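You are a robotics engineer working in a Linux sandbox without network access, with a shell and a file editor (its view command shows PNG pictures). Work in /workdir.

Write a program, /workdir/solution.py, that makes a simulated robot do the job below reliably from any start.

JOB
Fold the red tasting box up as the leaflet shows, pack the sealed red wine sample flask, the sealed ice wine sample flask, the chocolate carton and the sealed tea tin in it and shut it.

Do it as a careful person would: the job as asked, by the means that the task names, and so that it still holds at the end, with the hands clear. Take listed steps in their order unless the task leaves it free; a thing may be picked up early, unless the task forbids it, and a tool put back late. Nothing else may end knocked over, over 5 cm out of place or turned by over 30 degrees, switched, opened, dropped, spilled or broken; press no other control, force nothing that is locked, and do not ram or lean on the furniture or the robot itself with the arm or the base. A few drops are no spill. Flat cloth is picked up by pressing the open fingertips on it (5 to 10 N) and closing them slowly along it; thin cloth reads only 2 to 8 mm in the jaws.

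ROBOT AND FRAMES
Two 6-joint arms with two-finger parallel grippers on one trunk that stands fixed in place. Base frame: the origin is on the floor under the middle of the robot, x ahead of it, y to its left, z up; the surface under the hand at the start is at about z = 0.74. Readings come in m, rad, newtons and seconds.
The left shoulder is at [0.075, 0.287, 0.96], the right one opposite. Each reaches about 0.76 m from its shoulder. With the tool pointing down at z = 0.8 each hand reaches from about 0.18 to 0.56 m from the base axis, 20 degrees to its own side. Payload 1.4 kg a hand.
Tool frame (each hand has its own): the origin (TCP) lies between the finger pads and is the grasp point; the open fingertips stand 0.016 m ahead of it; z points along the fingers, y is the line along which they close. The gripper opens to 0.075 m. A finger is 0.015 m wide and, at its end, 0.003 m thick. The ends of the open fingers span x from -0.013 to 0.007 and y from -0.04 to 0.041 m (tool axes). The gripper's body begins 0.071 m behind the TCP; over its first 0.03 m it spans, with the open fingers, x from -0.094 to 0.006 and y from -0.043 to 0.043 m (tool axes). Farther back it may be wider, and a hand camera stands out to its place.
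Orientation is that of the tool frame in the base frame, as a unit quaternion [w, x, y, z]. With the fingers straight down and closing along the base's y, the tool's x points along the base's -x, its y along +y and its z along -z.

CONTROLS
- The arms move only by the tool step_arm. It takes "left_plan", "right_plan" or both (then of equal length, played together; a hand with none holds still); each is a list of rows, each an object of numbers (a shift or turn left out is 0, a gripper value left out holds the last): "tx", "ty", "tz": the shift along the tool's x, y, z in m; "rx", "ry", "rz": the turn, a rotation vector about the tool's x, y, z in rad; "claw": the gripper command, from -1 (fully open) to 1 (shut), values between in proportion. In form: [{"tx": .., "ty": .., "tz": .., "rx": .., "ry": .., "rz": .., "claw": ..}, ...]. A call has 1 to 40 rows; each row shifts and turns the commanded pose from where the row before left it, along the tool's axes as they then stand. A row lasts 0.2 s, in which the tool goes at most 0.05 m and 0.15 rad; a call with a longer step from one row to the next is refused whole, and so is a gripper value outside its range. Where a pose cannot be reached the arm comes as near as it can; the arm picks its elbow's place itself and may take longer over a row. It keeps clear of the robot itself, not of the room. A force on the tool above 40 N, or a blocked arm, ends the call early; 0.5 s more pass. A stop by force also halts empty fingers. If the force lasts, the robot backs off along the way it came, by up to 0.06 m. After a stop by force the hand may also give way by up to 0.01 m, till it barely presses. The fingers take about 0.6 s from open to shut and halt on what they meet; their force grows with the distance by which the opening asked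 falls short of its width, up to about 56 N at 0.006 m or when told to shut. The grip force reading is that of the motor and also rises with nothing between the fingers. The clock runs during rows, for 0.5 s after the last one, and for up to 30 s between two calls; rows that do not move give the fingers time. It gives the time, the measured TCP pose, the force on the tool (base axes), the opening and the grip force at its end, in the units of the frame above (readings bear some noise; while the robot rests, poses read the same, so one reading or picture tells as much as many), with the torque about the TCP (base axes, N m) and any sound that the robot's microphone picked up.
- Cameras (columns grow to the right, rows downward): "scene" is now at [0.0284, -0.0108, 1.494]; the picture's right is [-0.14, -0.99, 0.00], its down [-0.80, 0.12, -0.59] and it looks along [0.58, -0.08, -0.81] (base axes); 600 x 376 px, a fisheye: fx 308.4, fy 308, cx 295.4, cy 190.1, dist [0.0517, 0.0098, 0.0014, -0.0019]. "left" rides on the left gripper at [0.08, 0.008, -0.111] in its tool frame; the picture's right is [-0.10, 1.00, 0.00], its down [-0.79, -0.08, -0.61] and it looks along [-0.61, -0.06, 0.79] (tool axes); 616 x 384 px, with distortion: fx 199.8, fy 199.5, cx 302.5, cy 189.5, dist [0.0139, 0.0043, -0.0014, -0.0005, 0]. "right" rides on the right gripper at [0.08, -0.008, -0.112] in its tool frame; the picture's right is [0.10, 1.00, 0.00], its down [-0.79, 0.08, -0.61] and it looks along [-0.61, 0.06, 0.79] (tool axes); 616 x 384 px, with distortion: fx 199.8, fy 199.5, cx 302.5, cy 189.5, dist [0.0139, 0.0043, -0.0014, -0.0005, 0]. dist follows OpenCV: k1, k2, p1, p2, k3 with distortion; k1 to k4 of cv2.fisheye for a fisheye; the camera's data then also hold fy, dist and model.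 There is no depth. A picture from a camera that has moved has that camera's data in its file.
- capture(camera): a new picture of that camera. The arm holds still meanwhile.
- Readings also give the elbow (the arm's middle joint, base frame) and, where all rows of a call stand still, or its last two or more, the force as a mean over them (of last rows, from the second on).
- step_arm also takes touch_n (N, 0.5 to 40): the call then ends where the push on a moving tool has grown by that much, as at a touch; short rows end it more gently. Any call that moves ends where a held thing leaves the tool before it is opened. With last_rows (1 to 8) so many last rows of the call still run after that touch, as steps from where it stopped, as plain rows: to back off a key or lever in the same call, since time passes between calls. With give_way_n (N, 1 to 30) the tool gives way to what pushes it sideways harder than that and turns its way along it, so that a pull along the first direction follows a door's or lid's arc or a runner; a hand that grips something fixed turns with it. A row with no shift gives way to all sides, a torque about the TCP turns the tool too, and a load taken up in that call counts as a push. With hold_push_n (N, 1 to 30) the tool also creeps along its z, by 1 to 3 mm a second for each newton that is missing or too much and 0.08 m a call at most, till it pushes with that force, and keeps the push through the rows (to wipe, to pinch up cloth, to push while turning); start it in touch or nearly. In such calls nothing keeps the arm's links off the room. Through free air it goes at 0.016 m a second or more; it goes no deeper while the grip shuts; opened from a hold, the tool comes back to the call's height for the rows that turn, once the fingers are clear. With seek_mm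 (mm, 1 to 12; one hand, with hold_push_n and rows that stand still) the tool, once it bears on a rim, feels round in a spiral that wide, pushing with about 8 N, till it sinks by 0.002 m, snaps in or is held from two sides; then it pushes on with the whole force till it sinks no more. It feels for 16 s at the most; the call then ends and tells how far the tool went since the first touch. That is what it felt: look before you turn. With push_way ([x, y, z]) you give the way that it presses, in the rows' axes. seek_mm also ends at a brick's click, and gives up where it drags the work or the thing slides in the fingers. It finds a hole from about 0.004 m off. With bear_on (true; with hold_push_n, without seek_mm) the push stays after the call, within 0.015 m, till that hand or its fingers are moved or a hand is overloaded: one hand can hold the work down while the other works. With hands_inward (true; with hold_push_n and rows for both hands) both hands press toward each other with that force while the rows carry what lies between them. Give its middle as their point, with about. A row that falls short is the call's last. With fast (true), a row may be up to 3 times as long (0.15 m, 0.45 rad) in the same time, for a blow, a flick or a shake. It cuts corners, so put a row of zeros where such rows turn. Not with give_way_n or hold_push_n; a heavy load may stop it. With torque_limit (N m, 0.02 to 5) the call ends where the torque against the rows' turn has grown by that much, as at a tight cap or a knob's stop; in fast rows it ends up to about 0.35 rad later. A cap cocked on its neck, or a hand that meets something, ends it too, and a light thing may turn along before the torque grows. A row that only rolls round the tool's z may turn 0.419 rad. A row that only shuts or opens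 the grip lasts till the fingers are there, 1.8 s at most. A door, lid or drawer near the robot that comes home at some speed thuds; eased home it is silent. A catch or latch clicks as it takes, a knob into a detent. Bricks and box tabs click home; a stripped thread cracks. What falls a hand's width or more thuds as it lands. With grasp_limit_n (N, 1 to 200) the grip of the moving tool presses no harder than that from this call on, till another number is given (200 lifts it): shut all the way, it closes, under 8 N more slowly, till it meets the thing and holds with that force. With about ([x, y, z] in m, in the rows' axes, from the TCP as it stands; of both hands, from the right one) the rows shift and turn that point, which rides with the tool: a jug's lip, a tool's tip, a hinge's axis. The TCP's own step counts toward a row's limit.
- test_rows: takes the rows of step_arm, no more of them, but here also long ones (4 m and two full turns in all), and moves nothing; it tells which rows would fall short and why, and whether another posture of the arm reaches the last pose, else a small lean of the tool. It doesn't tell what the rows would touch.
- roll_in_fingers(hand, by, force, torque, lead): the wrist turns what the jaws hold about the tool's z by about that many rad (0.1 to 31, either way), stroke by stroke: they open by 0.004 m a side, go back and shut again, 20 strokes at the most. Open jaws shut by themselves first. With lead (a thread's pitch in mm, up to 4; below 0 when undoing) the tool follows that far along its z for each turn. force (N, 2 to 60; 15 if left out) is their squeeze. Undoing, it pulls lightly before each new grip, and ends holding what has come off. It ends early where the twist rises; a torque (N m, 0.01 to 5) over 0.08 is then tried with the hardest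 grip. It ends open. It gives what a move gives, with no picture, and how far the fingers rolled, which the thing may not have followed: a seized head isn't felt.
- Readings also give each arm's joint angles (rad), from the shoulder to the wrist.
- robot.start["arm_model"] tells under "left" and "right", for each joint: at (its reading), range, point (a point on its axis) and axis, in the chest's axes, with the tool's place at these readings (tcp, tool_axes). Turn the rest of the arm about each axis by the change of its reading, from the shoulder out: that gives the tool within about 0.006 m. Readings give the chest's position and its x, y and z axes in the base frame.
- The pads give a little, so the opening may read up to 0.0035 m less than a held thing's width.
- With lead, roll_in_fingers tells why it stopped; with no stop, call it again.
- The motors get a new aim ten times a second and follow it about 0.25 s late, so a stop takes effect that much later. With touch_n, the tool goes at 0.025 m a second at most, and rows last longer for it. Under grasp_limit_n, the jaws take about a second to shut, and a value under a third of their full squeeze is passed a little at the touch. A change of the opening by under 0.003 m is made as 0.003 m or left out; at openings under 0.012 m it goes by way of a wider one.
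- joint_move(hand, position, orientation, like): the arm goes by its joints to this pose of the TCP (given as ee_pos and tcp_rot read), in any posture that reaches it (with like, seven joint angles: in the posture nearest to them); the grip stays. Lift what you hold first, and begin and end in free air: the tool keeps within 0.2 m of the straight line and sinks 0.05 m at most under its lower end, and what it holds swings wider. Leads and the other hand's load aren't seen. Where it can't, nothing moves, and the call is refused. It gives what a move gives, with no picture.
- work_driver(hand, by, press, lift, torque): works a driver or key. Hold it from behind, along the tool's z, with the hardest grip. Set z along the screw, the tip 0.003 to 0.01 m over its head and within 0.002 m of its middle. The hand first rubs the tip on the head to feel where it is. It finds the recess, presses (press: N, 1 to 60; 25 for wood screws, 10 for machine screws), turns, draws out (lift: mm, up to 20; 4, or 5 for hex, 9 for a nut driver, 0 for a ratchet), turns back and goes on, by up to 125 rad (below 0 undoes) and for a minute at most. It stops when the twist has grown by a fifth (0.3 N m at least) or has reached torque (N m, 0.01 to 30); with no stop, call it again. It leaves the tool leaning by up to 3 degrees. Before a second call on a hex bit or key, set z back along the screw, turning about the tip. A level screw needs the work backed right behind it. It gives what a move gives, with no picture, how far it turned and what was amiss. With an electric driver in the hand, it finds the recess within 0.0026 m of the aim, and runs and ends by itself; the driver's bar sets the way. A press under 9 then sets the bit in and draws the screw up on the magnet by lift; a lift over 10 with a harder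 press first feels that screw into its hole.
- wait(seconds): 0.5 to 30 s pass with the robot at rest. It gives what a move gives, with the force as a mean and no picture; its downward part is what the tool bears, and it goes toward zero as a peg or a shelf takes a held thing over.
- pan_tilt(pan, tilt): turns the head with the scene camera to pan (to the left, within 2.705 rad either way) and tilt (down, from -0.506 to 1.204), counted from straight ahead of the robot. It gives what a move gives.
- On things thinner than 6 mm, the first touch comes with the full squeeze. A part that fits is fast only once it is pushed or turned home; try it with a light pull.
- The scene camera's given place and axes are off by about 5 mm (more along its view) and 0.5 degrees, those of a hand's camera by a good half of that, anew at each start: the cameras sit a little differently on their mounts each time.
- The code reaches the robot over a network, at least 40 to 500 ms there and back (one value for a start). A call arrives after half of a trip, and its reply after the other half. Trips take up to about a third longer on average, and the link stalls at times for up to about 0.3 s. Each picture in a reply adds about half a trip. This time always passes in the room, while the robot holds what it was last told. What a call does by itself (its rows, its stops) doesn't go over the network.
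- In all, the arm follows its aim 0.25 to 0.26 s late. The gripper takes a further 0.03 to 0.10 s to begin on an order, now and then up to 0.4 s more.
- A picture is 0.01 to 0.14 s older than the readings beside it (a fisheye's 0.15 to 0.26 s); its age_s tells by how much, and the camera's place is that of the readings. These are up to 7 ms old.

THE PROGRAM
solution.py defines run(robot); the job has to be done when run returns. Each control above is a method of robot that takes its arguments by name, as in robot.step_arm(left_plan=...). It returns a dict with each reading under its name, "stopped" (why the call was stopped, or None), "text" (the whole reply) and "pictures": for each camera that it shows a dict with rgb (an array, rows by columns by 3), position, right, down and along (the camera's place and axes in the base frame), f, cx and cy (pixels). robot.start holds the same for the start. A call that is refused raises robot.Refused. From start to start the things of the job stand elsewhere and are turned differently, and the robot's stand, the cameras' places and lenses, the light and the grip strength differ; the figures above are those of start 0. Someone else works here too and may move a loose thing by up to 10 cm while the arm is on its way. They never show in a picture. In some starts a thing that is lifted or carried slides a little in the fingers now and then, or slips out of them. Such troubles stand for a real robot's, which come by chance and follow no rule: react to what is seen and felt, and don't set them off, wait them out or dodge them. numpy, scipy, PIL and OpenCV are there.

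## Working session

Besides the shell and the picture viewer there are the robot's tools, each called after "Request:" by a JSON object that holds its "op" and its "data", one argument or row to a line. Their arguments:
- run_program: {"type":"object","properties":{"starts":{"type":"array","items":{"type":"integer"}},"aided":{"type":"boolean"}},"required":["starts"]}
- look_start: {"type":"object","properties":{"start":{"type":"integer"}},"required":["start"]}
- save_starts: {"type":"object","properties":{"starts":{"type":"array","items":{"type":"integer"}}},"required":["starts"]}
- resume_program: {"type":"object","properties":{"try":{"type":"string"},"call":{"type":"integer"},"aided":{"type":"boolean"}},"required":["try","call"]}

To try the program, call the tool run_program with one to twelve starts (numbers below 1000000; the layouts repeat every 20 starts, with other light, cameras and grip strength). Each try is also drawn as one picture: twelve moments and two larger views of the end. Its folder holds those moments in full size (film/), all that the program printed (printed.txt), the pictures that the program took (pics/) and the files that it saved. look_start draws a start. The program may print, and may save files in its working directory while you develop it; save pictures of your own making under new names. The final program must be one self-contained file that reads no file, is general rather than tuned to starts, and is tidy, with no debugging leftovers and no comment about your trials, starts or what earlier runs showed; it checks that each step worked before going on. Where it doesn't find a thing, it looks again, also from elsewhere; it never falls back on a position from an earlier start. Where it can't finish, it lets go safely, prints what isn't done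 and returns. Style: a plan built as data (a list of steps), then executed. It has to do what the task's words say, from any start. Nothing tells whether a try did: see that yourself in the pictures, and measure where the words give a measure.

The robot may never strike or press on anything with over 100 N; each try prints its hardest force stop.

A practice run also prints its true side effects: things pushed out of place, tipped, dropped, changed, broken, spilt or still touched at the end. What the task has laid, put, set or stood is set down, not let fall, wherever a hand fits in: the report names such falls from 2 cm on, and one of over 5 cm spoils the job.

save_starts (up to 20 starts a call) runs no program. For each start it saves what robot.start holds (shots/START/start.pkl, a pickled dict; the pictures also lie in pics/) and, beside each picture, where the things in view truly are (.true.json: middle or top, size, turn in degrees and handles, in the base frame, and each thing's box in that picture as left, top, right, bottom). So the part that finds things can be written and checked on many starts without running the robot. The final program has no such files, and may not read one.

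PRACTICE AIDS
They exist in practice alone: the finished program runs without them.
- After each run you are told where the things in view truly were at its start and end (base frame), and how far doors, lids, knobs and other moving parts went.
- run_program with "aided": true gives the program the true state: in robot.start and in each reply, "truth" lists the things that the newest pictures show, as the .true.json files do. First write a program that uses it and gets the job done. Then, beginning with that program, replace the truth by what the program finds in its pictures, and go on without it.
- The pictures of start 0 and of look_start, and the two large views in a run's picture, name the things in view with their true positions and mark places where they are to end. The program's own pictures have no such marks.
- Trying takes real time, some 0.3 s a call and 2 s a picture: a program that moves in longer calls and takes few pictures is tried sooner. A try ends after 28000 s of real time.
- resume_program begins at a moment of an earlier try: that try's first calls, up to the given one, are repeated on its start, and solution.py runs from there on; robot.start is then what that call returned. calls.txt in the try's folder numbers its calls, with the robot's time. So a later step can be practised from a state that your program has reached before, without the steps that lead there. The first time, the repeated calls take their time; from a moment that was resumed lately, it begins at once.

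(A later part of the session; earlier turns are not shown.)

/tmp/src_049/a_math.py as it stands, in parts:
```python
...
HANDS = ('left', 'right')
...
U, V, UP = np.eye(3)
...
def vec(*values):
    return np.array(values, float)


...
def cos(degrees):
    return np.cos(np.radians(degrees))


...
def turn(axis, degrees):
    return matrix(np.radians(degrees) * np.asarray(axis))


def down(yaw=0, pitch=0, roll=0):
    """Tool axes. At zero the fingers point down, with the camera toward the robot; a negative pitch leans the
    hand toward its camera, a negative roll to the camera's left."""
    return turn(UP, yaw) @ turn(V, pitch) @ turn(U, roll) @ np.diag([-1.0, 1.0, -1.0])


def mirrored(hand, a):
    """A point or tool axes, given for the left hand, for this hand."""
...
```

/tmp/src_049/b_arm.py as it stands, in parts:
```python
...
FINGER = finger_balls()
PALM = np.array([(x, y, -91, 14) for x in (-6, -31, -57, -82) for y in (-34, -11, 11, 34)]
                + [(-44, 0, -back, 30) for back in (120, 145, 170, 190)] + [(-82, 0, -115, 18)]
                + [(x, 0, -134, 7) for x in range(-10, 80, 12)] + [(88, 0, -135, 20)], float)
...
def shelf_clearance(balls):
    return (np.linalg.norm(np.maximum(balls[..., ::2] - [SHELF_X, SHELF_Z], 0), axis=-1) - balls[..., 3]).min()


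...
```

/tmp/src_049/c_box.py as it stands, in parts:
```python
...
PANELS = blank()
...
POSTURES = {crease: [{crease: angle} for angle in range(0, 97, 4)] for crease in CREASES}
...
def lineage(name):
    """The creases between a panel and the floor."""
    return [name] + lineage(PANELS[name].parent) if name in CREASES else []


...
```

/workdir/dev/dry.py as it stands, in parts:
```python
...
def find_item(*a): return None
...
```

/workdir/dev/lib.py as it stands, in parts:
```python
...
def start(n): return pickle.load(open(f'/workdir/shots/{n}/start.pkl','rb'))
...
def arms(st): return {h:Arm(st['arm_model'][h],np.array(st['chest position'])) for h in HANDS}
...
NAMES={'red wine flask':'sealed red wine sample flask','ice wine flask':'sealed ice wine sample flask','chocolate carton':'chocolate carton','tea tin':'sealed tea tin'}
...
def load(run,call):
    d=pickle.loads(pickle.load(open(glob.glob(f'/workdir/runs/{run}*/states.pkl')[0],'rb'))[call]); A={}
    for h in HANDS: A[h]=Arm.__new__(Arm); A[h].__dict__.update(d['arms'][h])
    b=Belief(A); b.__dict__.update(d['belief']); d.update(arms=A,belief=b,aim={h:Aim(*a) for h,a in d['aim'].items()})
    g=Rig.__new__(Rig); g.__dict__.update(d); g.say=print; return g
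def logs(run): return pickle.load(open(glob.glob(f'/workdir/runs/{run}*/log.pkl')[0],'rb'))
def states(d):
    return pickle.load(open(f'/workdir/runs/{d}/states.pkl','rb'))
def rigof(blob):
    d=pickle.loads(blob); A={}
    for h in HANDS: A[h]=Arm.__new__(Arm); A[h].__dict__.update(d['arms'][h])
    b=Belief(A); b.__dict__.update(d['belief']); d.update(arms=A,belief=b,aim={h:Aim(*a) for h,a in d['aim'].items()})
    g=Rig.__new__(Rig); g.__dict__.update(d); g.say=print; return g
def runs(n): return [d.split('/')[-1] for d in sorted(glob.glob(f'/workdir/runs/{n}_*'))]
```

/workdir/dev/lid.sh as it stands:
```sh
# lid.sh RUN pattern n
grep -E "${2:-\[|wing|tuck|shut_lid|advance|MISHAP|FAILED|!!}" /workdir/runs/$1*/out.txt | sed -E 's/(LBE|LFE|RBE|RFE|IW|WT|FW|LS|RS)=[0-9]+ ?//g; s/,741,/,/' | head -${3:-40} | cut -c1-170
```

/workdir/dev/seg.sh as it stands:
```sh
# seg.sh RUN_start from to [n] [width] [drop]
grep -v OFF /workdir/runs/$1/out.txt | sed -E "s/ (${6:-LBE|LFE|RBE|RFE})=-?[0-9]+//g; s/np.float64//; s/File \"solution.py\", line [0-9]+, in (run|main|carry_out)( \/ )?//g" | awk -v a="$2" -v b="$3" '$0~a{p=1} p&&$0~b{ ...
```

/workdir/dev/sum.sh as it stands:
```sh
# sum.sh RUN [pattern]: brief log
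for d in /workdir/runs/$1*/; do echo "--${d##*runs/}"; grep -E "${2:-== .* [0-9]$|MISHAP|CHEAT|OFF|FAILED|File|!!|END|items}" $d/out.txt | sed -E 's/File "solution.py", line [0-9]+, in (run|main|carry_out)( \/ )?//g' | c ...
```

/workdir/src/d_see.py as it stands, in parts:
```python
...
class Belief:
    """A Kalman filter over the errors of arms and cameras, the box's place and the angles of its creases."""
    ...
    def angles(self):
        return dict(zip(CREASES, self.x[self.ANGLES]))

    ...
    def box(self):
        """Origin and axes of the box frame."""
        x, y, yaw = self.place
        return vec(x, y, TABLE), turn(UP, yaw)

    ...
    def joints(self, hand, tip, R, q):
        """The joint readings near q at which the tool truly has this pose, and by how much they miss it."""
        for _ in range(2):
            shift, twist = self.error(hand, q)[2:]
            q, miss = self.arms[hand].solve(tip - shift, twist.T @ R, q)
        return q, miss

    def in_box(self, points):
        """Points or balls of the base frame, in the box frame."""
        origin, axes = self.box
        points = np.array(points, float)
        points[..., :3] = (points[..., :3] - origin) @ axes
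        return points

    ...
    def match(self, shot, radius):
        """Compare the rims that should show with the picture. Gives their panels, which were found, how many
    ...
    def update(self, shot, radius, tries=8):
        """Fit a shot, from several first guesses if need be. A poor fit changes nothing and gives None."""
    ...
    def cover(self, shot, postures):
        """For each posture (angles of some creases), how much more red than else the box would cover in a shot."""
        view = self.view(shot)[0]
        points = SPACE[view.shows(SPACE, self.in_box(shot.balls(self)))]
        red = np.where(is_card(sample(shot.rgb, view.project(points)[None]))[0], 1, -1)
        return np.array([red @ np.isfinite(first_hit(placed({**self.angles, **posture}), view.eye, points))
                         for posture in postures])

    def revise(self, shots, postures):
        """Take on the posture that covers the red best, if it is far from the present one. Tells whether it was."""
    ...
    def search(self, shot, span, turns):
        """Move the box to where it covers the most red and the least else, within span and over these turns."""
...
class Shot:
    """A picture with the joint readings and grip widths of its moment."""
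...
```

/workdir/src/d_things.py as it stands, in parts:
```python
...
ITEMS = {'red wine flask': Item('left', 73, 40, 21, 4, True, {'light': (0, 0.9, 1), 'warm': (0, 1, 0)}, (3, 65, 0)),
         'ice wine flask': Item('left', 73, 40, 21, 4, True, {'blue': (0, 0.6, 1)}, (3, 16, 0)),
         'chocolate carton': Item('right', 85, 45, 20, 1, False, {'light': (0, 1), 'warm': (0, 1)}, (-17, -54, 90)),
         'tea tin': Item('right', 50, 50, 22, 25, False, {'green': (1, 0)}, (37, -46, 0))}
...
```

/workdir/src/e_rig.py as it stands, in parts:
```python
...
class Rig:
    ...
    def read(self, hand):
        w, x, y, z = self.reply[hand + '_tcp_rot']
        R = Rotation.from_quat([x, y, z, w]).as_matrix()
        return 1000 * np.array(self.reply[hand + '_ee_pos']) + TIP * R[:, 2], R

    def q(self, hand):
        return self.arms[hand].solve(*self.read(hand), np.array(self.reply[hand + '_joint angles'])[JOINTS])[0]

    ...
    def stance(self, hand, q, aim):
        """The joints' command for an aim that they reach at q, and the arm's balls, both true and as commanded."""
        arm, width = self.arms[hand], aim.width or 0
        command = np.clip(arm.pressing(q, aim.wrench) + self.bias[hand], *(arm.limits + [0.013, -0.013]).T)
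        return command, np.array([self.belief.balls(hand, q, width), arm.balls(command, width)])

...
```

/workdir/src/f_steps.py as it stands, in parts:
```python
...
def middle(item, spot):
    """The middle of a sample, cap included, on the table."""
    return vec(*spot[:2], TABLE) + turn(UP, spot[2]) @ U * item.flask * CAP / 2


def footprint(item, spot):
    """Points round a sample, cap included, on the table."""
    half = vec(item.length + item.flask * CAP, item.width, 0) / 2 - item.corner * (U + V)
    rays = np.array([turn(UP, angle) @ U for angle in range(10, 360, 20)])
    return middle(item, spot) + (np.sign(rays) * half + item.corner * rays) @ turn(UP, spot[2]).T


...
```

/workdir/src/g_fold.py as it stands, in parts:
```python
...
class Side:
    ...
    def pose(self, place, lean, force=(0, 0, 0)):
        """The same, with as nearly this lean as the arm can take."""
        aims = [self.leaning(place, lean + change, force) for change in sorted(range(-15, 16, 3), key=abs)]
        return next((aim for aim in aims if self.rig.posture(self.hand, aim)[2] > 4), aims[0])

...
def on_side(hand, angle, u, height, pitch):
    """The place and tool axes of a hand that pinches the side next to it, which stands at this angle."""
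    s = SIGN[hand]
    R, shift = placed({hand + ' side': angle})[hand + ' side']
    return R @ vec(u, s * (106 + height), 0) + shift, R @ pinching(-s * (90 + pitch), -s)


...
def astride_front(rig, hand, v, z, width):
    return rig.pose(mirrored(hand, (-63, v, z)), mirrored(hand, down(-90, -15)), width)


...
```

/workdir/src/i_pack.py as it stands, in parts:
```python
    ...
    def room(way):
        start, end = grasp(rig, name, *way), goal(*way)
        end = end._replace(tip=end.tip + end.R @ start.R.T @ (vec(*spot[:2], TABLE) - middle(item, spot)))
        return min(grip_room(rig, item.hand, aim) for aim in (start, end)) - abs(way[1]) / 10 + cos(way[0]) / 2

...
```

```bash
cd /workdir; sh dev/sum.sh 050 "== .* [0-9]$|MISHAP|FAILED|File|items" 150 | grep -v "front ear in 1" | awk '/^items/{last=$0;next} /^--/{if(last)print last; last=""} {print} END{print last}' | cut -c1-150
```

```text
--050_start40/
#198 MISHAP the left hand cannot reach [-10. 108.  50.]
== #207 fold the front wall up 1
#213 MISHAP the left hand cannot reach [-10. 108.  50.]
== #222 fold the front wall up 2
#227 MISHAP the left hand cannot reach [-10. 108.  50.]
== #236 fold the front wall up 3
#241 MISHAP the left hand cannot reach [ -9. 108.  50.]
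#250  <run_path>.Failed: 4 tries did not do it
--050_start41/
== #327 fold the left wing in 1
items 
--050_start42/
#248 MISHAP the red wine flask does not go down
== #255 pack the red wine flask 1
== #360 fold the left wing in 1
items red 3,69,11,-8 ice -2,18,11,0 cho -19,-53,11,90 tea 37,-46,12,116
--050_start43/
== #331 fold the left wing in 1
items red -1,66,11,-1 ice -2,16,11,-1 cho -18,-55,11,90 tea 37,-48,12,237
--050_start44/
#334 MISHAP the right hand cannot reach [182. -52. 160.]
== #343 fold the tuck in 1
items red 1,67,11,3
--050_start49/
#195 MISHAP the hands would meet
#195 MISHAP the hands would meet
#195 MISHAP the hands would meet
#195 MISHAP the hands would meet
#195 MISHAP the hands would meet
#195  <run_path>.Failed: the hands would meet
--050_start50/
#259 MISHAP the chocolate carton does not go down
== #266 pack the chocolate carton 1
== #332 fold the left wing in 1
== #348 fold the left wing in 2
items 
--050_start51/
#305 MISHAP the chocolate carton does not go down
== #312 pack the chocolate carton 1
#329 MISHAP the chocolate carton does not go down
== #336 pack the chocolate carton 2
#353 MISHAP the chocolate carton does not go down
== #360 pack the chocolate carton 3
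#377 MISHAP the chocolate carton does not go down
#384  <run_path>.Failed: 4 tries did not do it
items red -1,65,11,1 ice 14,7,11,0 cho -4,-265,9,134 tea 94,-247,10,187
--050_start52/
== #312 fold the left wing in 1
items red -2,67,11,0 ice 0,17,11,0 cho -17,-52,11,90 tea 37,-46,12,237
--050_start53/
== #327 fold the left wing in 1
items red 0,67,11,-2 ice 0,16,11,-1 cho -19,-56,11,91 tea 38,-44,12,153
--050_start54/
#221 MISHAP the hands would meet
== #230 roll the inner wall in and press its tabs home 1
#240 MISHAP a move was cut short (stopped in row 4 (left hand): the force on the tool passed its limit at 41 N (the readings are from after the stop);
== #249 roll the inner wall in and press its tabs home 2
#256 MISHAP the hands would meet
== #265 roll the inner wall in and press its tabs home 3
#272 MISHAP the hands would meet
#281  <run_path>.Failed: 4 tries did not do it
--050_start57/
#239 MISHAP the red wine flask does not go down
== #246 pack the red wine flask 1
#266 MISHAP the red wine flask does not go down
== #273 pack the red wine flask 2
#292 MISHAP the red wine flask does not go down
== #299 pack the red wine flask 3
#318 MISHAP the red wine flask does not go down
#325  <run_path>.Failed: 4 tries did not do it
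```

```bash
cd /workdir; D="LBE|LFE|RBE|RFE"; sh dev/seg.sh 050_start40 "== .*front wall up $" "== .*up 1" 12 150; echo; sh dev/seg.sh 050_start49 "== .*roll" "zzz" 22 150 | tail -14; echo; sh dev/seg.sh 050_start54 "== .*roll" "home 3" 44 165 | tail -36
```

```text
== #193 fold the front wall up 
tip (72, 15, 86, 400) 6 14
#197 both l -25,110,31 e 0,1,-1 F -2,2,2 w24 r -26,-111,32 e -1,-1,1 F 0,0,2 w24 | LS=84 RS=82 B341,-64,741,1,0
#198 pinch l -25,107,30 e 0,-1,-1 F 0,0,0 w1 r -27,-107,33 e -2,1,1 F -1,-1,1 w1 | LS=85 RS=85 B340,-64,741,1,0
#198 both l -25,107,30 e 0,-1,-1 F 0,0,0 w1 r -27,-107,33 e -2,1,1 F -1,-1,1 w1 | LS=85 RS=85 B340,-64,741,1,0
#198 MISHAP the left hand cannot reach [-10. 108.  50.]
#199 let_go l -27,107,78 e -2,1,-7 F 1,0,0 w15 r -30,-107,80 e -3,0,-5 F 2,1,-1 w15 | LS=84 RS=83 B340,-64,741,1,0
#201 pinned l -26,107,78 e -2,0,-7 F 0,0,0 w15 r -30,-107,81 e -2,0,-4 F 2,1,1 w15 | LS=84 RS=83 B340,-64,741,1,0
#203 [front wall] t=379 est FW=3 LS=84 RS=83 B336,-69,0 | true LS=84 RS=83 B340,-64,741,1,0
#207 [front wall] t=383 est LS=84 RS=83 B336,-69,0 | true LS=84 RS=83 B340,-64,741,1,0

#184 go l -60,29,5 e -1,3,-3 F 0,2,0 w14 r 12,-99,28 e -1,9,-2 F 2,-1,6 w1 | FW=89 IW=93 LS=89 RS=91 WT=79 B384,-48,741,0,0
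#184 roll_front l -60,29,5 e -1,3,-3 F 0,2,0 w14 | FW=89 IW=93 LS=89 RS=91 WT=79 B384,-48,741,0,0
#185 roll_front l -67,32,6 e -4,6,-2 F -2,4,2 w5 | FW=90 IW=104 LS=89 RS=92 WT=77 B380,-44,744,1,1
#187 roll_front l -68,67,7 e -5,1,-5 F 2,-3,-1 w14 | FW=90 IW=99 LS=89 RS=90 WT=80 B380,-44,742,1,1
#188 roll_front r 9,-103,65 e -3,3,-5 F -3,-1,-1 w20 | FW=90 IW=98 LS=89 RS=90 WT=81 B380,-44,741,1,0
#191 close_front l -64,66,12 e -1,0,0 F 0,-1,0 w6 | FW=90 IW=99 LS=89 RS=90 WT=82 B380,-46,741,-1,0
#193 close_front r -61,-59,60 e 1,3,0 F 1,0,1 w0 | FW=90 IW=99 LS=89 RS=90 WT=82 B381,-46,741,-1,0
#195 close_front r -64,-62,59 e -2,0,-1 F 0,0,0 w0 | FW=90 IW=99 LS=89 RS=90 WT=82 B381,-46,741,-1,0
#195 MISHAP the hands would meet
#195 let_go l -60,61,12 e -1,0,0 F 1,0,0 w6 r -64,-62,59 e -2,0,-1 F 0,0,0 w0 | FW=90 IW=99 LS=89 RS=90 WT=82 B381,-46,741,-1,0
#195 MISHAP the hands would meet
#195 let_go l -60,61,12 e -1,0,0 F 1,0,0 w6 r -64,-62,59 e -2,0,-1 F 0,0,0 w0 | FW=90 IW=99 LS=89 RS=90 WT=82 B381,-46,741,-1,0
#195 MISHAP the hands would meet
#195 let_go l -60,61,12 e -1,0,0 F 1,0,0 w6 r -64,-62,59 e -2,0,-1 F 0,0,0 w0 | FW=90 IW=99 LS=89 RS=90 WT=82 B381,-46,741,-1,0

#220 roll_front l -65,33,6 e -2,7,-2 F -2,2,0 w6 | FW=90 IW=104 LS=89 RS=92 WT=77 B386,2,742,2,0
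#221 roll_front l -65,33,6 e -2,7,-2 F -2,3,0 w6 | FW=90 IW=104 LS=89 RS=92 WT=77 B386,2,742,2,0
#221 MISHAP the hands would meet
#222 let_go l -68,34,78 e -3,1,-7 F 1,1,-1 w19 r 7,-98,78 e -3,-1,-7 F -2,-2,-1 w15 | FW=90 IW=99 LS=89 RS=91 WT=80 B385,2,741,2,0
#224 pinned l -68,34,79 e -2,2,-6 F 1,-1,-2 w19 r 8,-96,79 e -2,1,-6 F 4,2,0 w15 | FW=90 IW=99 LS=89 RS=91 WT=80 B385,2,741,2,0
#226 REVISED FW 90->66 WT 90->66 IW 90->66
#226 [inner wall,right side] t=430 est FW=67 IW=56 LS=90 RS=92 WT=46 B376,-3,2 | true LS=89 RS=91 B385,2,741,2,0
#230 REVISED FW 67->90 WT 46->54 IW 56->54
#230 [inner wall,right side] t=436 est FW=89 IW=55 LS=90 RS=92 WT=55 B375,-3,2 | true FW=90 IW=99 LS=89 RS=91 WT=80 B385,2,741,2,0
== #230 roll the inner wall in and press its tabs home 1
#233 roll_front r 8,-100,58 e -4,4,-2 F -3,-2,0 w24 | FW=90 IW=95 LS=89 RS=89 WT=84 B389,0,741,3,0
#235 roll_front r 14,-103,32 e 2,2,2 F 1,0,0 w24 | FW=90 IW=95 LS=89 RS=89 WT=84 B389,0,741,3,0
#236 pinch r 15,-105,30 e 3,1,0 F 0,1,1 w1 | FW=90 IW=95 LS=89 RS=90 WT=84 B390,0,741,3,0
#237 roll_front r 14,-101,29 e 2,4,-1 F -2,-5,5 w1 | FW=90 IW=95 LS=89 RS=91 WT=84 B390,0,741,3,0
#239 !! [('heard', 'click, click')]
#239 roll_front l -49,26,54 e 4,0,26 F -1,5,19 w32 | FW=90 IW=92 LS=89 RS=91 WT=87 B390,0,741,3,0
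#240 !! [('stopped in row 4 (left hand)', 'the force on the tool passed its limit at 41 N (the readings are from after the stop); the commanded pose is now the measu
#240 roll_front l -53,30,56 e 0,0,0 F 0,-1,1 w26 | FW=90 IW=92 LS=89 RS=91 WT=88 B390,0,741,3,0
#240 MISHAP a move was cut short (stopped in row 4 (left hand): the force on the tool passed its limit at 41 N (the readings are from after the stop); the commanded 
#241 let_go l -56,32,69 e -3,2,-16 F 0,0,0 w40 r 14,-102,78 e 0,1,-7 F 2,1,-2 w15 | FW=90 IW=92 LS=89 RS=91 WT=88 B383,-1,741,3,0
#243 pinned l -55,33,79 e -3,3,-6 F -1,0,-1 w40 r 15,-102,81 e 1,0,-4 F 1,0,-1 w15 | FW=90 IW=92 LS=89 RS=91 WT=88 B383,-1,741,3,0
#245 REVISED FW 90->66 WT 56->36 IW 56->36
#245 [inner wall,right side] t=462 est FW=68 IW=37 LS=90 RS=92 WT=26 B373,-5,3 | true LS=89 RS=91 B383,-1,741,3,0
#249 REVISED FW 68->90 WT 26->60 IW 37->60
#249 [inner wall,right side] t=468 est FW=89 IW=58 LS=90 RS=92 WT=57 B373,-6,3 | true FW=90 LS=89 RS=91 WT=88 B383,-1,741,3,0
== #249 roll the inner wall in and press its tabs home 2
#252 roll_front r 13,-104,59 e 1,0,0 F -4,-1,0 w24 | FW=90 IW=92 LS=89 RS=91 WT=88 B387,-4,741,3,0
#253 roll_front r 15,-103,32 e 3,2,2 F 1,0,-1 w24 | FW=90 IW=92 LS=89 RS=91 WT=88 B388,-4,741,4,0
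#254 pinch r 16,-106,32 e 4,0,2 F 2,1,3 w1 | FW=90 IW=92 LS=89 RS=91 WT=88 B388,-3,741,4,0
#255 roll_front r 16,-103,31 e 4,2,1 F 3,-2,6 w1 | FW=90 IW=92 LS=89 RS=91 WT=88 B388,-3,741,4,0
#256 roll_front l -45,28,60 e 3,-3,10 F 0,1,5 w40 | FW=90 IW=92 LS=89 RS=91 WT=88 B388,-3,741,4,0
#256 MISHAP the hands would meet
#257 let_go l -46,31,79 e -1,4,-6 F 0,1,-1 w54 r 15,-102,80 e 0,-2,-5 F 0,1,-1 w15 | FW=90 IW=92 LS=89 RS=91 WT=88 B388,-4,741,4,0
#259 pinned l -46,31,79 e -1,4,-6 F 0,0,0 w54 r 15,-101,79 e 0,-1,-6 F 0,0,0 w15 | FW=90 IW=92 LS=89 RS=91 WT=88 B388,-4,741,4,0
#261 [inner wall,right side] t=491 est FW=91 IW=53 LS=90 RS=92 WT=55 B378,-9,4 | true LS=89 RS=91 B388,-4,741,4,0
#265 [inner wall,right side] t=497 est FW=89 IW=54 LS=90 RS=92 WT=56 B377,-8,4 | true FW=90 LS=89 RS=91 WT=88 B388,-4,741,4,0
```

```bash
cd /workdir; D="LBE|LFE|RBE|RFE|FW|IW|WT|LS|RS|BW|L"; sh dev/seg.sh 050_start57 "== .*pack the red" "flask 1" 22 120 "$D"; echo; sh dev/seg.sh 050_start51 "== .*pack the ice" "carton 1" 44 120 "$D"
```

```text
== #218 pack the red wine flask 
#220 [] t=429 est B348,-4,1 | true B348,-5,741,1,0
sight red  scene [-95. 296.] -3.0 1.66
way ((-3.0), 5) -1
#222 [] t=432 est B348,-4,1 | true B348,-5,741,1,0
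sight red  scene [-95. 296.] -3.0 1.69
aside [360. 225.   0.] 17
way ((-3.0), 10) 14
sight red  left [-96. 296.] -4.5 2.76
#225 shift_seen_from l -93,293,34 e 3,-3,-1 F 0,0,2 w62 | B348,-5,741,1,0
sight red  left [-95. 296.] -4.5 2.59
#228 shift_seen_from l -95,295,9 e 0,-1,2 F 0,-1,1 w62 | B348,-5,741,1,0
sight red  left [-95. 296.] -4.5 2.45
#231 pick_up l -96,297,6 e -1,1,-1 F 0,0,0 w40 | B348,-5,741,1,0
held 2 sense 1.0 height 5.5
#234 carry l 18,236,58 e 0,5,-8 F 3,0,-1 w40 | B348,-5,741,1,0
#237 carry l 20,231,39 e 2,0,5 F 0,1,0 w40 | B348,-5,741,1,0
#239 carry l 20,230,24 e 2,-1,17 F -1,-1,10 w40 | B348,-5,741,1,0
#239 MISHAP the red wine flask does not go down
#241 let_go l -92,296,7 e 0,-3,0 F 0,-1,0 w40 | B348,-5,741,1,0
#242 let_go l -95,296,81 e -4,1,-4 F -1,0,-2 w54 r -60,-421,184 e -1,1,-2 F 1,0,1 w14 | B348,-5,741,1,0
#244 pinned l -96,296,83 e -4,1,-2 F -1,0,0 w54 r -59,-422,184 e 0,0,-2 F -1,1,-1 w14 | B348,-5,741,1,0

== #266 pack the ice wine flask 
#268 [] t=482 est B351,7,-1 | true B346,11,741,-1,0
sight ice  scene [196. 254.] 168.0 -0.15
way ((348.0), -5) 11
way ((348.0), -5) 11
sight ice  left [198. 252.] 168.0 -0.32
#271 shift_seen_from l 202,253,45 e 4,1,10 F 7,0,0 w62 | B346,11,741,-1,0
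sight ice  left [199. 252.] 168.0 -0.33
#274 shift_seen_from l 196,251,5 e -3,-1,-2 F -4,1,0 w62 | B346,11,741,-1,0
sight ice  left [203. 251.] 168.0 -0.43
#277 pick_up l 200,251,6 e 1,-1,-1 F 0,1,0 w40 | B346,11,741,-1,0
held -1 sense 1.0 height 6.2
#280 carry l -10,14,66 e -2,1,0 F -2,2,-1 w40 | B346,11,741,-1,0
#282 carry l -6,14,34 e 1,-2,0 F 1,0,0 w40 | B346,11,741,-1,0
#284 carry l -8,16,6 e -1,0,-3 F 0,0,3 w40 | B346,11,741,-1,0
#285 carry l -8,16,7 e -1,0,-2 F 0,0,0 w48 | B346,11,741,-1,0
#286 carry l -9,17,80 e -1,1,-5 F -3,3,-1 w48 | B346,11,741,-1,0
sight ice  left [5. 9.] -0.7968443208185763 0.95
#287 [ice wine flask] t=510 est B351,6,-1 | true B346,11,741,-1,0
items red -1,65,11,1 ice 14,7,11,0 cho -4,-265,9,134 tea 94,-247,10,187
== #287 pack the chocolate carton 
#289 [] t=515 est B351,7,-1 | true B346,11,741,-1,0
sight choc scene [  -6. -265.] 132.0 
way ((312.0), 0) 4
way ((312.0), 0) 4
sight choc right [  -8. -261.] 132.0 
#292 shift_seen_from r -5,-260,34 e 3,2,0 F 0,-1,0 w67 | B346,11,741,-1,0
sight choc right [  -8. -261.] 132.0 
#295 shift_seen_from r -9,-262,8 e -1,-1,1 F -1,1,1 w67 | B346,11,741,-1,0
sight choc right [  -8. -262.] 133.5 
#297 pick_up r -10,-262,6 e -1,0,-1 F 0,0,1 w45 | B346,11,741,-1,0
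held 3 sense -1.0 height 5.8
#300 carry r -15,-49,65 e -2,-3,-1 F -2,-2,0 w45 | B346,11,741,-1,0
#303 carry r -21,-57,31 e -4,0,-3 F 2,3,-2 w45 | B346,11,741,-1,0
#305 carry r -16,-56,18 e 1,1,10 F 0,1,6 w45 | B346,11,741,-1,0
#305 MISHAP the chocolate carton does not go down
#307 let_go r -3,-264,14 e 5,0,7 F 0,0,3 w45 | B346,11,741,-1,0
#308 let_go l -56,422,187 e 0,0,-1 F -1,0,0 w62 r -2,-264,86 e 1,-1,1 F 1,0,-1 w59 | B346,11,741,-1,0
#310 pinned l -56,421,187 e 0,0,-1 F 0,0,0 w62 r -1,-263,86 e 2,0,1 F 0,0,0 w59 | B346,11,741,-1,0
#312 [] t=554 est B351,7,-1 | true B346,11,741,-1,0
```

```bash
cd /workdir
cat > /tmp/t.py <<'EOF'
exec(open('/workdir/dev/lib.py').read())
def nm(i):
    n=2*len(FINGER)
    return 'finger' if i<n else ('palm%d'%(i-n) if i<n+len(PALM) else 'link%d'%(i-n-len(PALM)))
def why(rig,aims):
    B={};o=''
    for h in HANDS:
        aim=aims.get(h,rig.aim[h]); q,miss=rig.belief.joints(h,aim.tip,aim.R,rig.q(h)); c,B[h]=rig.stance(h,q,aim)
        o+=f' {h[0]} miss {miss:.1f} room {rig.arms[h].room(q):.2f} shelf {shelf_clearance(B[h][0]):.0f},{shelf_clearance(B[h][1]):.0f}'
    for a,b in zip(*B.values()):
        D=cdist(a[:,:3],b[:,:3])-a[:,3:]-b[:,3]; i,j=np.unravel_index(D.argmin(),D.shape); o+=f' | {D.min():.0f} {nm(i)} {nm(j)}'
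    return o
if __name__=='__main__':
  rig=load('050_start40',198); wall='front wall'; hinge,out,x=PANELS[wall].hinge,PANELS[wall].out,rig.belief.box[0][0]
  def grip(hand,way,tilt):
    most,pitch,lean,crease_x=way
    place,R=on_side(hand,lean,25*out[0],31,pitch); t=turn(np.cross(UP,out),tilt); place=hinge+t@(place-hinge)
    place[0]+=(crease_x-x-hinge[0])*(1-cos(tilt))/(1-cos(most)); return rig.pose(place,t@R,0)
  for t in range(0,73,8): print(t,why(rig,{h:grip(h,(72,15,86,400),t) for h in HANDS}))
  print()
  for r,c in (('050_start49',195),):
    rig=load(r,c); print(rig.bias)
    for f in (0,20,28): print(f,why(rig,{'right':rig.pose(mirrored('right',(-62,62,53)),turn(V,8)@mirrored('right',down(-10,0,-8)),0,force=-f*UP)}))
  rig=load('050_start54',221); print(why(rig,{})); print(why(rig,{'left':astride_front(rig,'left',26,10,14)}))
EOF
cp /tmp/t.py dev/why.py; python3 /tmp/t.py
```

```text
0  l miss 0.0 room 0.53 shelf 59,55 r miss 0.0 room 0.70 shelf 56,55 | 108 link1 link1 | 106 link1 link1
8  l miss 0.0 room 0.69 shelf 61,55 r miss 0.0 room 0.85 shelf 57,55 | 102 link1 link1 | 100 link1 link1
16  l miss 0.0 room 0.83 shelf 48,51 r miss 0.0 room 0.90 shelf 51,48 | 98 link1 link1 | 95 link1 link1
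24  l miss 0.0 room 0.96 shelf 31,33 r miss 0.0 room 0.78 shelf 33,31 | 95 link1 link1 | 92 link1 link1
32  l miss 0.0 room 1.04 shelf 14,17 r miss 0.0 room 0.66 shelf 17,16 | 93 link1 link1 | 90 link1 link1
40  l miss 0.0 room 0.95 shelf 0,5 r miss 0.0 room 0.55 shelf 4,4 | 92 link1 link1 | 89 link1 link1
48  l miss 0.0 room 0.87 shelf -1,5 r miss 0.0 room 0.45 shelf 2,3 | 93 link1 link1 | 90 link1 link1
56  l miss 0.0 room 0.79 shelf 5,11 r miss 0.0 room 0.36 shelf 8,9 | 96 link1 link1 | 93 link1 link1
64  l miss 0.0 room 0.73 shelf 16,21 r miss 0.0 room 0.29 shelf 19,19 | 102 link1 link1 | 99 link1 link1
72  l miss 0.0 room 0.67 shelf 32,37 r miss 0.0 room 0.23 shelf 35,34 | 110 link1 link1 | 109 link1 link1

{'left': array([-0.  , -0.01, -0.  ,  0.  , -0.  , -0.  ]), 'right': array([-0.  , -0.  ,  0.  ,  0.  , -0.01, -0.  ])}
0  l miss 0.0 room 1.12 shelf 61,55 r miss 0.0 room 0.77 shelf 58,55 | 19 palm15 palm7 | 5 palm15 palm7
20  l miss 0.0 room 1.12 shelf 61,55 r miss 0.0 room 0.77 shelf 58,55 | 19 palm15 palm7 | 13 link1 link4
28  l miss 0.0 room 1.12 shelf 61,55 r miss 0.0 room 0.77 shelf 58,54 | 19 palm15 palm7 | 7 link1 link4
 l miss 0.0 room 1.13 shelf 62,55 r miss 0.0 room 0.64 shelf 57,55 | 39 palm15 palm3 | 8 palm20 palm29
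 l miss 0.0 room 1.13 shelf 62,55 r miss 0.0 room 0.64 shelf 57,55 | 39 palm15 palm3 | 8 palm20 palm29
```

```bash
cd /workdir; cat > /tmp/t.py <<'EOF'
exec(open('/workdir/dev/lib.py').read())
import re
def AB(n): return ''.join(w[0] for w in n.split()).upper()
for d in runs('048')+runs('049')+runs('050'):
    o=open(f'/workdir/runs/{d}/out.txt').read(); calls=sorted({int(c) for c in re.findall(r'#(\d+) REVISED',o)})[:4]
    if not calls: continue
    L=logs(d); b=Belief(arms(start(11)))
    for c in calls:
        i=[k for k,l in enumerate(L) if l['call']==c and 'measure' in l]
        if not i: continue
        i=i[0]; l=L[i]; shots=[Shot(*m['shot']) for m in (L[i:i+1] if l['shot'][0]=='scene' else L[i-2:i+1])]
        names=sorted({x for n in l['measure'] for x in lineage(n)}); out=f'{d[-2:]}#{c} n{len(shots)} true '+' '.join(f"{AB(n)}{l['A'].get(n,(0,0))[0]:.0f}{'' if l['A'].get(n,(0,0))[1]>c-5 else '?'}" for n in names)
        for rev in (0,1):
            b.x,b.P=l['xm'].copy(),l['Pm'].copy()
            if rev: [b.revise(shots,POSTURES[n]) for n in l['measure']]
            R=[b.update(s,10) for s in shots]
            T=np.zeros(2)
            for s in shots:
                p,f,off,J=b.match(s,3); T+=len(p),(f&(abs(off)<2)).sum()
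            out+=f" | {' '.join(f'{b.angles[n]:.0f}' for n in names)} ok{sum(map(bool,R))} {T[1]:.0f}/{T[0]:.0f} cov {sum(b.cover(s,[{}])[0] for s in shots)}"
        print(out,flush=True)
EOF
python3 /tmp/t.py
```

```text
t0#376 n3 true BW90 L92 T88 | 90 89 90 ok3 1039/1108 cov 1953 | 91 88 79 ok3 1160/1230 cov 1956
t2#310 n3 true BW40 LW91 L21 | 40 89 20 ok3 835/1011 cov 3022 | 40 88 20 ok3 833/1012 cov 3018
t2#360 n3 true BW90 L92 T88 | 91 88 80 ok3 1171/1218 cov 2028 | 91 88 80 ok3 1147/1212 cov 2009
t3#214 n3 true BW1 | 0 ok3 863/972 cov 3491 | 0 ok3 860/970 cov 3493
t3#226 n3 true BW3 | 2 ok3 865/966 cov 3539 | 2 ok3 865/966 cov 3544
t3#426 n3 true BW88 L91 T89 | 88 90 87 ok3 1022/1104 cov 1996 | 88 90 84 ok3 1019/1103 cov 1976
t4#284 n3 true BW40? LW91 L20 | 39 89 20 ok3 802/1001 cov 3140 | 39 89 20 ok3 802/1001 cov 3140
t4#337 n3 true BW28 L15? T-1? | 28 15 62 ok3 751/1041 cov 2585 | 34 4 17 ok3 761/1034 cov 2735
t4#351 n3 true BW27 L14? T-1? | 30 7 18 ok3 836/1050 cov 2651 | 33 2 17 ok3 838/1044 cov 2653
t6#65 n3 true RS11 | 11 ok3 573/587 cov 5018 | 11 ok3 577/590 cov 5012
t6#75 n3 true RS13 | 85 ok2 487/728 cov 4725 | 13 ok3 607/611 cov 5067
t6#310 n3 true BW39 LW83 L20 | 39 82 21 ok3 840/1002 cov 3136 | 39 82 21 ok3 840/1002 cov 3136
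t6#334 n3 true BW40 L20 RW91 | 40 19 88 ok3 759/943 cov 2925 | 40 19 88 ok3 759/943 cov 2925
t7#376 n3 true BW88 L94 T86 | 89 91 89 ok3 1011/1091 cov 1902 | 89 91 84 ok3 1008/1091 cov 1897
25#393 n3 true BW88 L94 T86 | 89 90 77 ok3 1105/1168 cov 1958 | 89 90 78 ok3 1111/1167 cov 1971
28#325 n3 true BW42 LW90 L28 | 41 87 28 ok3 768/914 cov 3069 | 42 87 27 ok3 770/915 cov 3083
28#341 n3 true BW42 L27 RW90 | 41 28 87 ok3 710/878 cov 3024 | 42 28 87 ok3 713/878 cov 3031
28#368 n1 true BW73? L36 T62 | 35 43 63 ok1 280/386 cov 956 | 28 53 36 ok1 185/248 cov 962
28#392 n3 true BW90 L92 T89 | 91 88 90 ok3 891/1109 cov 1797 | 91 88 82 ok3 868/1108 cov 1795
29#389 n3 true BW90 L92 T88 | 91 88 80 ok3 1129/1184 cov 1941 | 91 88 81 ok3 1106/1179 cov 1926
31#394 n3 true BW88 L93 T87 | 89 91 90 ok3 947/1013 cov 1991 | 89 90 77 ok3 1060/1133 cov 2014
32#179 n1 true FW52 IW60 RS85 WT51 | 90 90 90 90 ok0 9/342 cov 575 | 60 66 90 66 ok0 17/353 cov 578
32#183 n3 true FW52 IW60 RS85 WT51 | 41 42 82 45 ok1 464/1051 cov 3876 | 41 42 82 45 ok1 464/1051 cov 3876
32#192 n3 true FW52 IW60 RS85 WT51 | 41 41 82 44 ok1 459/1062 cov 3878 | 41 41 82 44 ok1 459/1062 cov 3878
32#201 n3 true FW52 IW60 RS85 WT51 | 41 41 82 44 ok1 477/1069 cov 3873 | 41 41 82 44 ok1 477/1069 cov 3873
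33#323 n3 true BW42 L27 RW91 | 41 27 87 ok3 677/916 cov 3452 | 41 27 88 ok3 688/917 cov 3465
33#353 n1 true BW85? L35 T59 | 94 68 65 ok1 158/274 cov 146 | 31 44 59 ok1 246/289 cov 998
33#370 n1 true BW87? L35 T59 | 94 68 67 ok1 156/274 cov 137 | 32 44 60 ok1 247/282 cov 994
33#386 n1 true BW88? L35 T59 | 95 68 68 ok1 153/270 cov 126 | 33 45 60 ok1 237/278 cov 987
35#363 n3 true BW42 L27 RW90 | 41 27 87 ok3 714/885 cov 3237 | 41 27 87 ok3 718/887 cov 3242
35#399 n3 true BW88 L94 T86 | 88 91 77 ok3 1083/1153 cov 2039 | 88 90 77 ok3 1089/1148 cov 2036
36#376 n3 true BW90 L92 T88 | 91 88 90 ok3 1002/1064 cov 1959 | 91 89 84 ok3 1000/1063 cov 1963
38#314 n3 true BW42 LW90 L28 | 41 87 30 ok3 792/933 cov 3114 | 41 87 30 ok3 794/935 cov 3109
38#364 n3 true BW90 L93 T87 | 91 88 79 ok3 1072/1141 cov 1915 | 91 87 80 ok3 1052/1136 cov 1914
39#306 n3 true BW40 LW84 L20 | 39 83 21 ok3 780/981 cov 3176 | 39 83 21 ok3 780/981 cov 3176
39#372 n3 true BW88 L92 T87 | 89 91 90 ok3 998/1067 cov 1940 | 89 90 77 ok3 1116/1191 cov 1961
41#327 n3 true BW40 LW84 L18 | 40 83 19 ok3 822/978 cov 3004 | 40 83 19 ok3 822/978 cov 3004
41#361 n3 true BW40 L18 RW90 | 40 19 87 ok3 686/921 cov 3009 | 39 19 87 ok3 686/921 cov 2986
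41#400 n3 true BW88 L93 T87 | 88 91 90 ok3 1062/1117 cov 2022 | 89 91 81 ok3 1052/1113 cov 2026
42#360 n3 true BW40 LW84 L18 | 40 83 19 ok3 769/992 cov 2945 | 40 83 19 ok3 769/992 cov 2945
42#432 n3 true BW90 L93 T88 | 91 88 90 ok3 1027/1088 cov 2028 | 91 88 80 ok3 1146/1208 cov 2031
43#405 n3 true BW90 L92 T88 | 91 89 90 ok3 1077/1126 cov 2003 | 91 89 82 ok3 1076/1125 cov 2005
44#383 n3 true BW88 L92 T88 | 88 91 88 ok3 1065/1122 cov 2013 | 89 89 77 ok3 1135/1198 cov 2043
50#380 n3 true BW35? L20 RW91 | 41 19 88 ok3 777/965 cov 2975 | 41 19 88 ok3 777/965 cov 2975
50#420 n3 true BW88 L91 T88 | 88 90 89 ok3 1064/1129 cov 2015 | 88 90 84 ok3 1062/1130 cov 2013
52#312 n3 true BW40 LW86 L19 | 40 85 20 ok3 831/987 cov 3132 | 40 85 20 ok3 831/987 cov 3132
52#345 n3 true BW41 L19 RW90 | 40 20 89 ok3 789/956 cov 3102 | 40 20 89 ok3 789/956 cov 3102
52#384 n3 true BW88 L94 T86 | 89 91 92 ok3 1069/1110 cov 1967 | 89 90 77 ok3 1166/1217 cov 1954
53#327 n3 true BW40 LW83 L18 | 40 81 19 ok3 813/959 cov 3249 | 40 81 19 ok3 813/959 cov 3249
53#399 n3 true BW90 L93 T87 | 90 89 90 ok3 1067/1112 cov 2017 | 91 89 80 ok3 1108/1154 cov 2012
54#226 n1 true FW90 IW99 RS91 WT80 | 91 93 92 91 ok1 353/410 cov 1960 | 67 56 92 46 ok1 302/328 cov 1949
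54#230 n3 true FW90 IW99 RS91 WT80 | 67 48 92 40 ok1 621/1060 cov 3454 | 89 55 92 55 ok3 834/934 cov 3605
54#245 n1 true FW90 IW92 RS91 WT88 | 91 50 93 53 ok1 319/373 cov 1944 | 68 37 92 26 ok1 299/326 cov 1945
54#249 n3 true FW90 IW92 RS91 WT88 | 68 38 92 22 ok1 623/1006 cov 3483 | 89 58 92 57 ok3 827/922 cov 3628
```

```bash
cd /workdir; D="LBE|LFE|RBE|RFE|FW|IW|WT|LS|RS|BW|L"; sh dev/seg.sh 050_start42 "== .*pack the red" "flask 1" 22 100 "$D" | grep -A7 pick_up;  sh dev/seg.sh 050_start50 "== .*pack the choc" "carton 1" 22 100 "$D"| grep -A7 pick_up; grep -h items runs/050_start50/out.txt | head -3
cat > /tmp/t.py <<'EOF'
exec(open('/workdir/dev/lib.py').read())
import re
# height excess at set-down
E=[]
for d in runs('050'):
    o=open(f'/workdir/runs/{d}/out.txt').read().splitlines()
    for i,l in enumerate(o):
        if l.startswith('held'):
            h=float(l.split()[-1]); c=[m for m in o[i+1:i+6] if ' carry ' in m]
            if len(c)>2: E.append(round(int(re.search(r' e \S+,(\S+) ',c[2])[1])-(h-7)))
print(sorted(E))
R={n:[] for n in ITEMS}
for d in runs('049')[::2]+runs('050'):
    L=logs(d); S=states(d); b=rigof(S[max(S)]).belief
    for i,l in enumerate(L[:-1]):
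        if l['shot'][0]!='scene' or l.get('measure')!=(): continue
        T={t['name']:t for t in l['truth'] or []}; B=T.get('red tasting box')
        if not B or l['call'] not in S: continue
        b.x=rigof(S[l['call']]).belief.x; sh=Shot(*l['shot'])
        for n,tn in NAMES.items():
            if tn not in T: continue
            p=(np.array(T[tn]['centre'])-B['centre'])*1000@turn(UP,B['yaw']+90)
            if abs(p[0])>65 or abs(p[1])>106 or b.angles['back wall']<20: continue
            p-=11.5*ITEMS[n].flask*turn(UP,T[tn]['yaw']-B['yaw'])@U
            s=find_item(b,sh,ITEMS[n],b.box[0]+b.box[1]@p+[5,-5,0],45)
            R[n].append('x' if s is None else ','.join(f'{a:.0f}' for a in (b.in_box(s)-p)[:2]))
for n in R: print(n,' '.join(R[n]))
EOF
python3 /tmp/t.py
```

```text
#240 pick_up l -51,204,6 e 1,0,-1 F -1,0,0 w40 | B348,-19,741,-1,0
held -2 sense 1.0 height 6.0
#243 carry l -6,52,64 e 1,0,-2 F 2,0,-1 w40 | B348,-19,741,-1,0
#246 carry l -10,66,29 e -4,1,-5 F 2,-2,-2 w40 | B348,-19,741,-1,0
#248 carry l -4,64,14 e 2,-1,5 F -1,-1,4 w40 | B348,-19,741,-1,0
#248 MISHAP the red wine flask does not go down
#250 let_go l -47,205,11 e 2,-1,4 F 0,0,2 w40 | B348,-19,741,-1,0
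#251 let_go l -47,205,85 e 0,0,0 F 0,0,0 w54 r -37,-409,184 e 0,0,-1 F 0,1,0 w14 | B348,-19,741,-1,0
#251 pick_up r 51,-291,4 e -1,-2,-3 F -1,0,0 w45 | B353,-87,741,0,0
held 1 sense 1.0 height 4.4
#254 carry r -14,-46,63 e -1,-2,-3 F 1,1,-1 w45 | B353,-87,741,0,0
#257 carry r -20,-53,33 e -3,2,-1 F 1,2,-2 w45 | B353,-87,741,0,0
#259 carry r -15,-53,12 e 2,2,3 F -1,1,4 w45 | B353,-87,741,0,0
#259 MISHAP the chocolate carton does not go down
#261 let_go r 52,-294,11 e 0,-3,4 F 0,1,0 w45 | B353,-87,741,0,0
#262 let_go l -53,522,188 e 0,1,-1 F -1,-1,-1 w62 r 50,-296,85 e -2,-2,0 F 0,-1,-3 w59 | B353,-87,74
items red 2,64,11,0 ice 180,224,9,173 cho 51,-292,9,80 tea 169,-239,10,243
items red 2,70,11,1 ice -3,18,11,180 cho 51,-292,9,80 tea 169,-239,10,243
items red 2,70,11,1 ice -3,18,11,180 cho -16,-52,11,90 tea 169,-239,10,243
[-2, -1, -1, -1, -1, -1, -1, -1, -1, 0, 0, 0, 0, 0, 0, 0, 0, 0, 0, 0, 0, 0, 0, 0, 0, 0, 0, 0, 0, 0, 0, 0, 1, 1, 1, 1, 1, 1, 2, 3, 6, 6, 10, 10, 11, 11, 16, 18, 18, 18]
red wine flask 3,2 3,1 2,2 0,2 -0,0 0,1 2,1 2,1 4,2 3,-1 3,-2 3,-2 3,-0 3,2 4,-0 2,1 3,1 2,2 4,2 4,1 3,-0 4,1 4,1 4,1 4,1 2,1 -11,5 -11,5 2,1 4,1 4,1 4,2 5,-0 5,-0 4,2 4,0 4,0 4,0 4,0 5,2 5,2 5,2 5,2 5,2 5,2 5,2 5,2 5,2 5,1 5,1 5,0 4,1 4,1
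ice wine flask 4,1 2,1 2,2 3,-0 3,1 3,-0 2,2 2,2 2,0 2,1 2,-0 2,1 2,1 3,-0 2,-0 1,0 0,-0 -0,-0 2,1 2,-1 3,1 3,1 1,1 1,-0 -0,1 -0,1 -0,1 -0,1 2,2 2,1 2,1 2,1 2,1 2,1 2,1 3,1 3,1 3,2 3,2
chocolate carton 2,2 2,-2 3,-1 4,4 24,24 1,-1 1,1 3,-21 2,-1 3,-19 4,-1 2,-15 2,-4 2,-16 1,-2
tea tin 4,-1
```

```bash
cd /workdir; cat > /tmp/t.py <<'EOF'
exec(open('/workdir/dev/lib.py').read())
import re
R={n:[] for n in ITEMS}
for d in runs('050'):
    o=open(f'/workdir/runs/{d}/out.txt').read().splitlines(); S=states(d)
    for i,l in enumerate(o[:-1]):
        m=re.match(r'#(\d+) \[(.*?)\]',l)
        if m and m[2] in ITEMS:
            n=m[2]; rig=rigof(S[int(m[1])]); t=re.search(n[:3]+r' (\S+)',o[i+1])
            if not t or n not in rig.spots: continue
            t=vec(*t[1].split(',')); s=rig.spots[n]; u,v,_=rig.belief.in_box(footprint(ITEMS[n],s)).T
            e=rig.belief.in_box(middle(ITEMS[n],s))[:2]-t[:2]
            R[n].append(f'{d[-2:]}: e{e[0]:.0f},{e[1]:.0f},{(s[2]-rig.belief.place[2]-t[3]+90)%180-90:.0f} u{u.min():.0f}..{u.max():.0f} v{v.min():.0f}..{v.max():.0f}')
for n in R: print(n,' | '.join(R[n]))
EOF
python3 /tmp/t.py; grep -c click runs/050_start*/out.txt | tr '\n' ' '; for s in 41 44 50 52; do grep -E "^(left wing|right wing|tuck)|\[lid|\[drawn" runs/050_start$s/out.txt | sed -E 's/ (LBE|LFE|RBE|RFE|FW|IW|WT|LS|RS)=-?[0-9]+//g; s/ B[0-9][-0-9,]+//g; s/ t=[0-9]+//' | cut -c1-110; echo; done
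```

```text
red wine flask 41: e1,2,2 u-47..49 v45..87 | 42: e1,1,1 u-45..51 v44..84 | 43: e1,0,0 u-49..47 v44..84 | 44: e2,1,-1 u-47..49 v43..83 | 50: e1,0,-0 u-45..51 v44..84 | 51: e2,2,1 u-47..50 v45..88 | 52: e1,-0,0 u-49..48 v45..86 | 53: e1,1,1 u-48..48 v45..85
ice wine flask 41: e1,0,1 u-48..48 v-3..39 | 42: e3,-0,0 u-46..50 v-2..38 | 43: e3,0,1 u-46..49 v-4..36 | 44: e1,0,-1 u-47..49 v-4..36 | 50: e-0,1,-0 u-51..45 v-1..38 | 51: e3,2,0 u-31..65 v-11..29 | 52: e2,-1,-0 u-46..50 v-4..36 | 53: e3,1,1 u-45..51 v-3..36
chocolate carton 41: e-2,6,1 u-42..6 v-91..-4 | 42: e-1,2,2 u-42..5 v-94..-8 | 43: e-1,5,0 u-42..4 v-92..-7 | 44: e-1,2,0 u-42..4 v-94..-8 | 50: e1,2,0 u-38..7 v-93..-8 | 52: e-2,2,-1 u-42..4 v-93..-7 | 53: e-1,5,1 u-43..4 v-94..-7
tea tin 41: e4,-0,31 u12..61 v-72..-22 | 42: e5,-1,66 u17..66 v-72..-22 | 43: e4,-0,-57 u16..65 v-73..-23 | 44: e4,-1,-43 u11..60 v-72..-22 | 50: e3,-0,-62 u15..65 v-72..-22 | 52: e3,-1,-56 u15..65 v-72..-22 | 53: e3,-1,28 u17..66 v-70..-20
runs/050_start40/out.txt:0 runs/050_start41/out.txt:1 runs/050_start42/out.txt:1 runs/050_start43/out.txt:1 runs/050_start44/out.txt:1 runs/050_start49/out.txt:0 runs/050_start50/out.txt:1 runs/050_start51/out.txt:1 runs/050_start52/out.txt:1 runs/050_start53/out.txt:1 runs/050_start54/out.txt:1 runs/050_start57/out.txt:1 left wing 116 (45, 42) 142.0 30
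#327 [lid,left wing] est BW=39 L=20 LW=83 | true BW=40 L=18 LW=84
left wing 132 (45, 42) 152.0 83
#344 [lid,left wing] est BW=41 L=22 LW=89 | true BW=41 L=22 LW=90
right wing 140 (50, 47) 152.0 25
#361 [lid,right wing] est BW=39 L=19 LW=88 RW=87 | true BW=40 LW=90 RW=90
tuck 130 (45, 15) 110.0 25
#377 [lid,tuck] est BW=38 L=23 LW=88 RW=87 T=62 | true LW=90 RW=90
#387 [drawn] est BW=92 L=47 LW=88 RW=87 T=62 | true BW=90 L=47 LW=90 RW=90 T=62
#400 [lid,tuck] est BW=89 L=91 LW=88 RW=87 T=81 | true BW=88 L=93 LW=90 RW=89 T=87

left wing 116 (45, 42) 144.0 30
#313 [lid,left wing] est BW=38 L=17 LW=86 | true BW=39 LW=87
right wing 132 (45, 42) 152.0 15
#330 [lid,right wing] est BW=39 L=19 LW=85 RW=89 | true BW=39 LW=87 RW=90
tuck 150 (45, 15) 110.0 30
#339 [lid,tuck] est BW=39 L=17 LW=85 RW=89 | true LW=87 RW=90
#343 [lid,tuck] est BW=35 L=20 LW=85 RW=89 | true LW=87 RW=90
tuck 150 (45, 15) 110.0 39
#360 [lid,tuck] est BW=42 L=17 LW=85 RW=89 T=66 | true BW=40 LW=87 RW=90
#370 [drawn] est BW=92 L=46 LW=85 RW=89 T=65 | true BW=90 L=47 LW=87 RW=90 T=64
#383 [lid,tuck] est BW=88 L=90 LW=85 RW=89 T=77 | true BW=88 L=92 LW=88 RW=90 T=88

left wing 116 (45, 42) 142.0 40
#332 [lid,left wing] est BW=34 L=19 LW=83 | true BW=34 LW=84
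left wing 140 (45, 42) 152.0 83
#348 [lid,left wing] est BW=35 L=16 LW=85 | true LW=89
left wing 140 (45, 42) 152.0 85
#364 [lid,left wing] est BW=36 L=20 LW=87 | true LW=89
right wing 132 (45, 42) 152.0 25
#380 [lid,right wing] est BW=40 L=20 LW=86 RW=87 | true LW=89 RW=91
tuck 150 (45, 15) 110.0 30
#397 [lid,tuck] est BW=39 L=23 LW=86 RW=88 T=64 | true LW=89 RW=91
#407 [drawn] est BW=91 L=47 LW=86 RW=88 T=65 | true BW=90 L=48 LW=89 RW=91 T=65
#420 [lid,tuck] est BW=88 L=90 LW=86 RW=88 T=84 | true BW=88 L=91 LW=89 RW=91 T=88

left wing 116 (45, 42) 144.0 30
#312 [lid,left wing] est BW=40 L=20 LW=85 | true BW=40 LW=86
left wing 132 (45, 42) 152.0 85
#328 [lid,left wing] est BW=41 L=21 LW=90 | true BW=41 LW=91
right wing 140 (45, 42) 152.0 20
#345 [lid,right wing] est BW=40 L=20 LW=89 RW=89 | true LW=91 RW=90
tuck 140 (45, 15) 110.0 25
#361 [lid,tuck] est BW=41 L=21 LW=89 RW=89 T=63 | true LW=91 RW=90
#371 [drawn] est BW=93 L=45 LW=89 RW=89 T=63 | true BW=90 L=47 LW=91 RW=90 T=63
#384 [lid,tuck] est BW=89 L=91 LW=89 RW=89 T=82 | true BW=88 L=94 LW=91 RW=90 T=86
```

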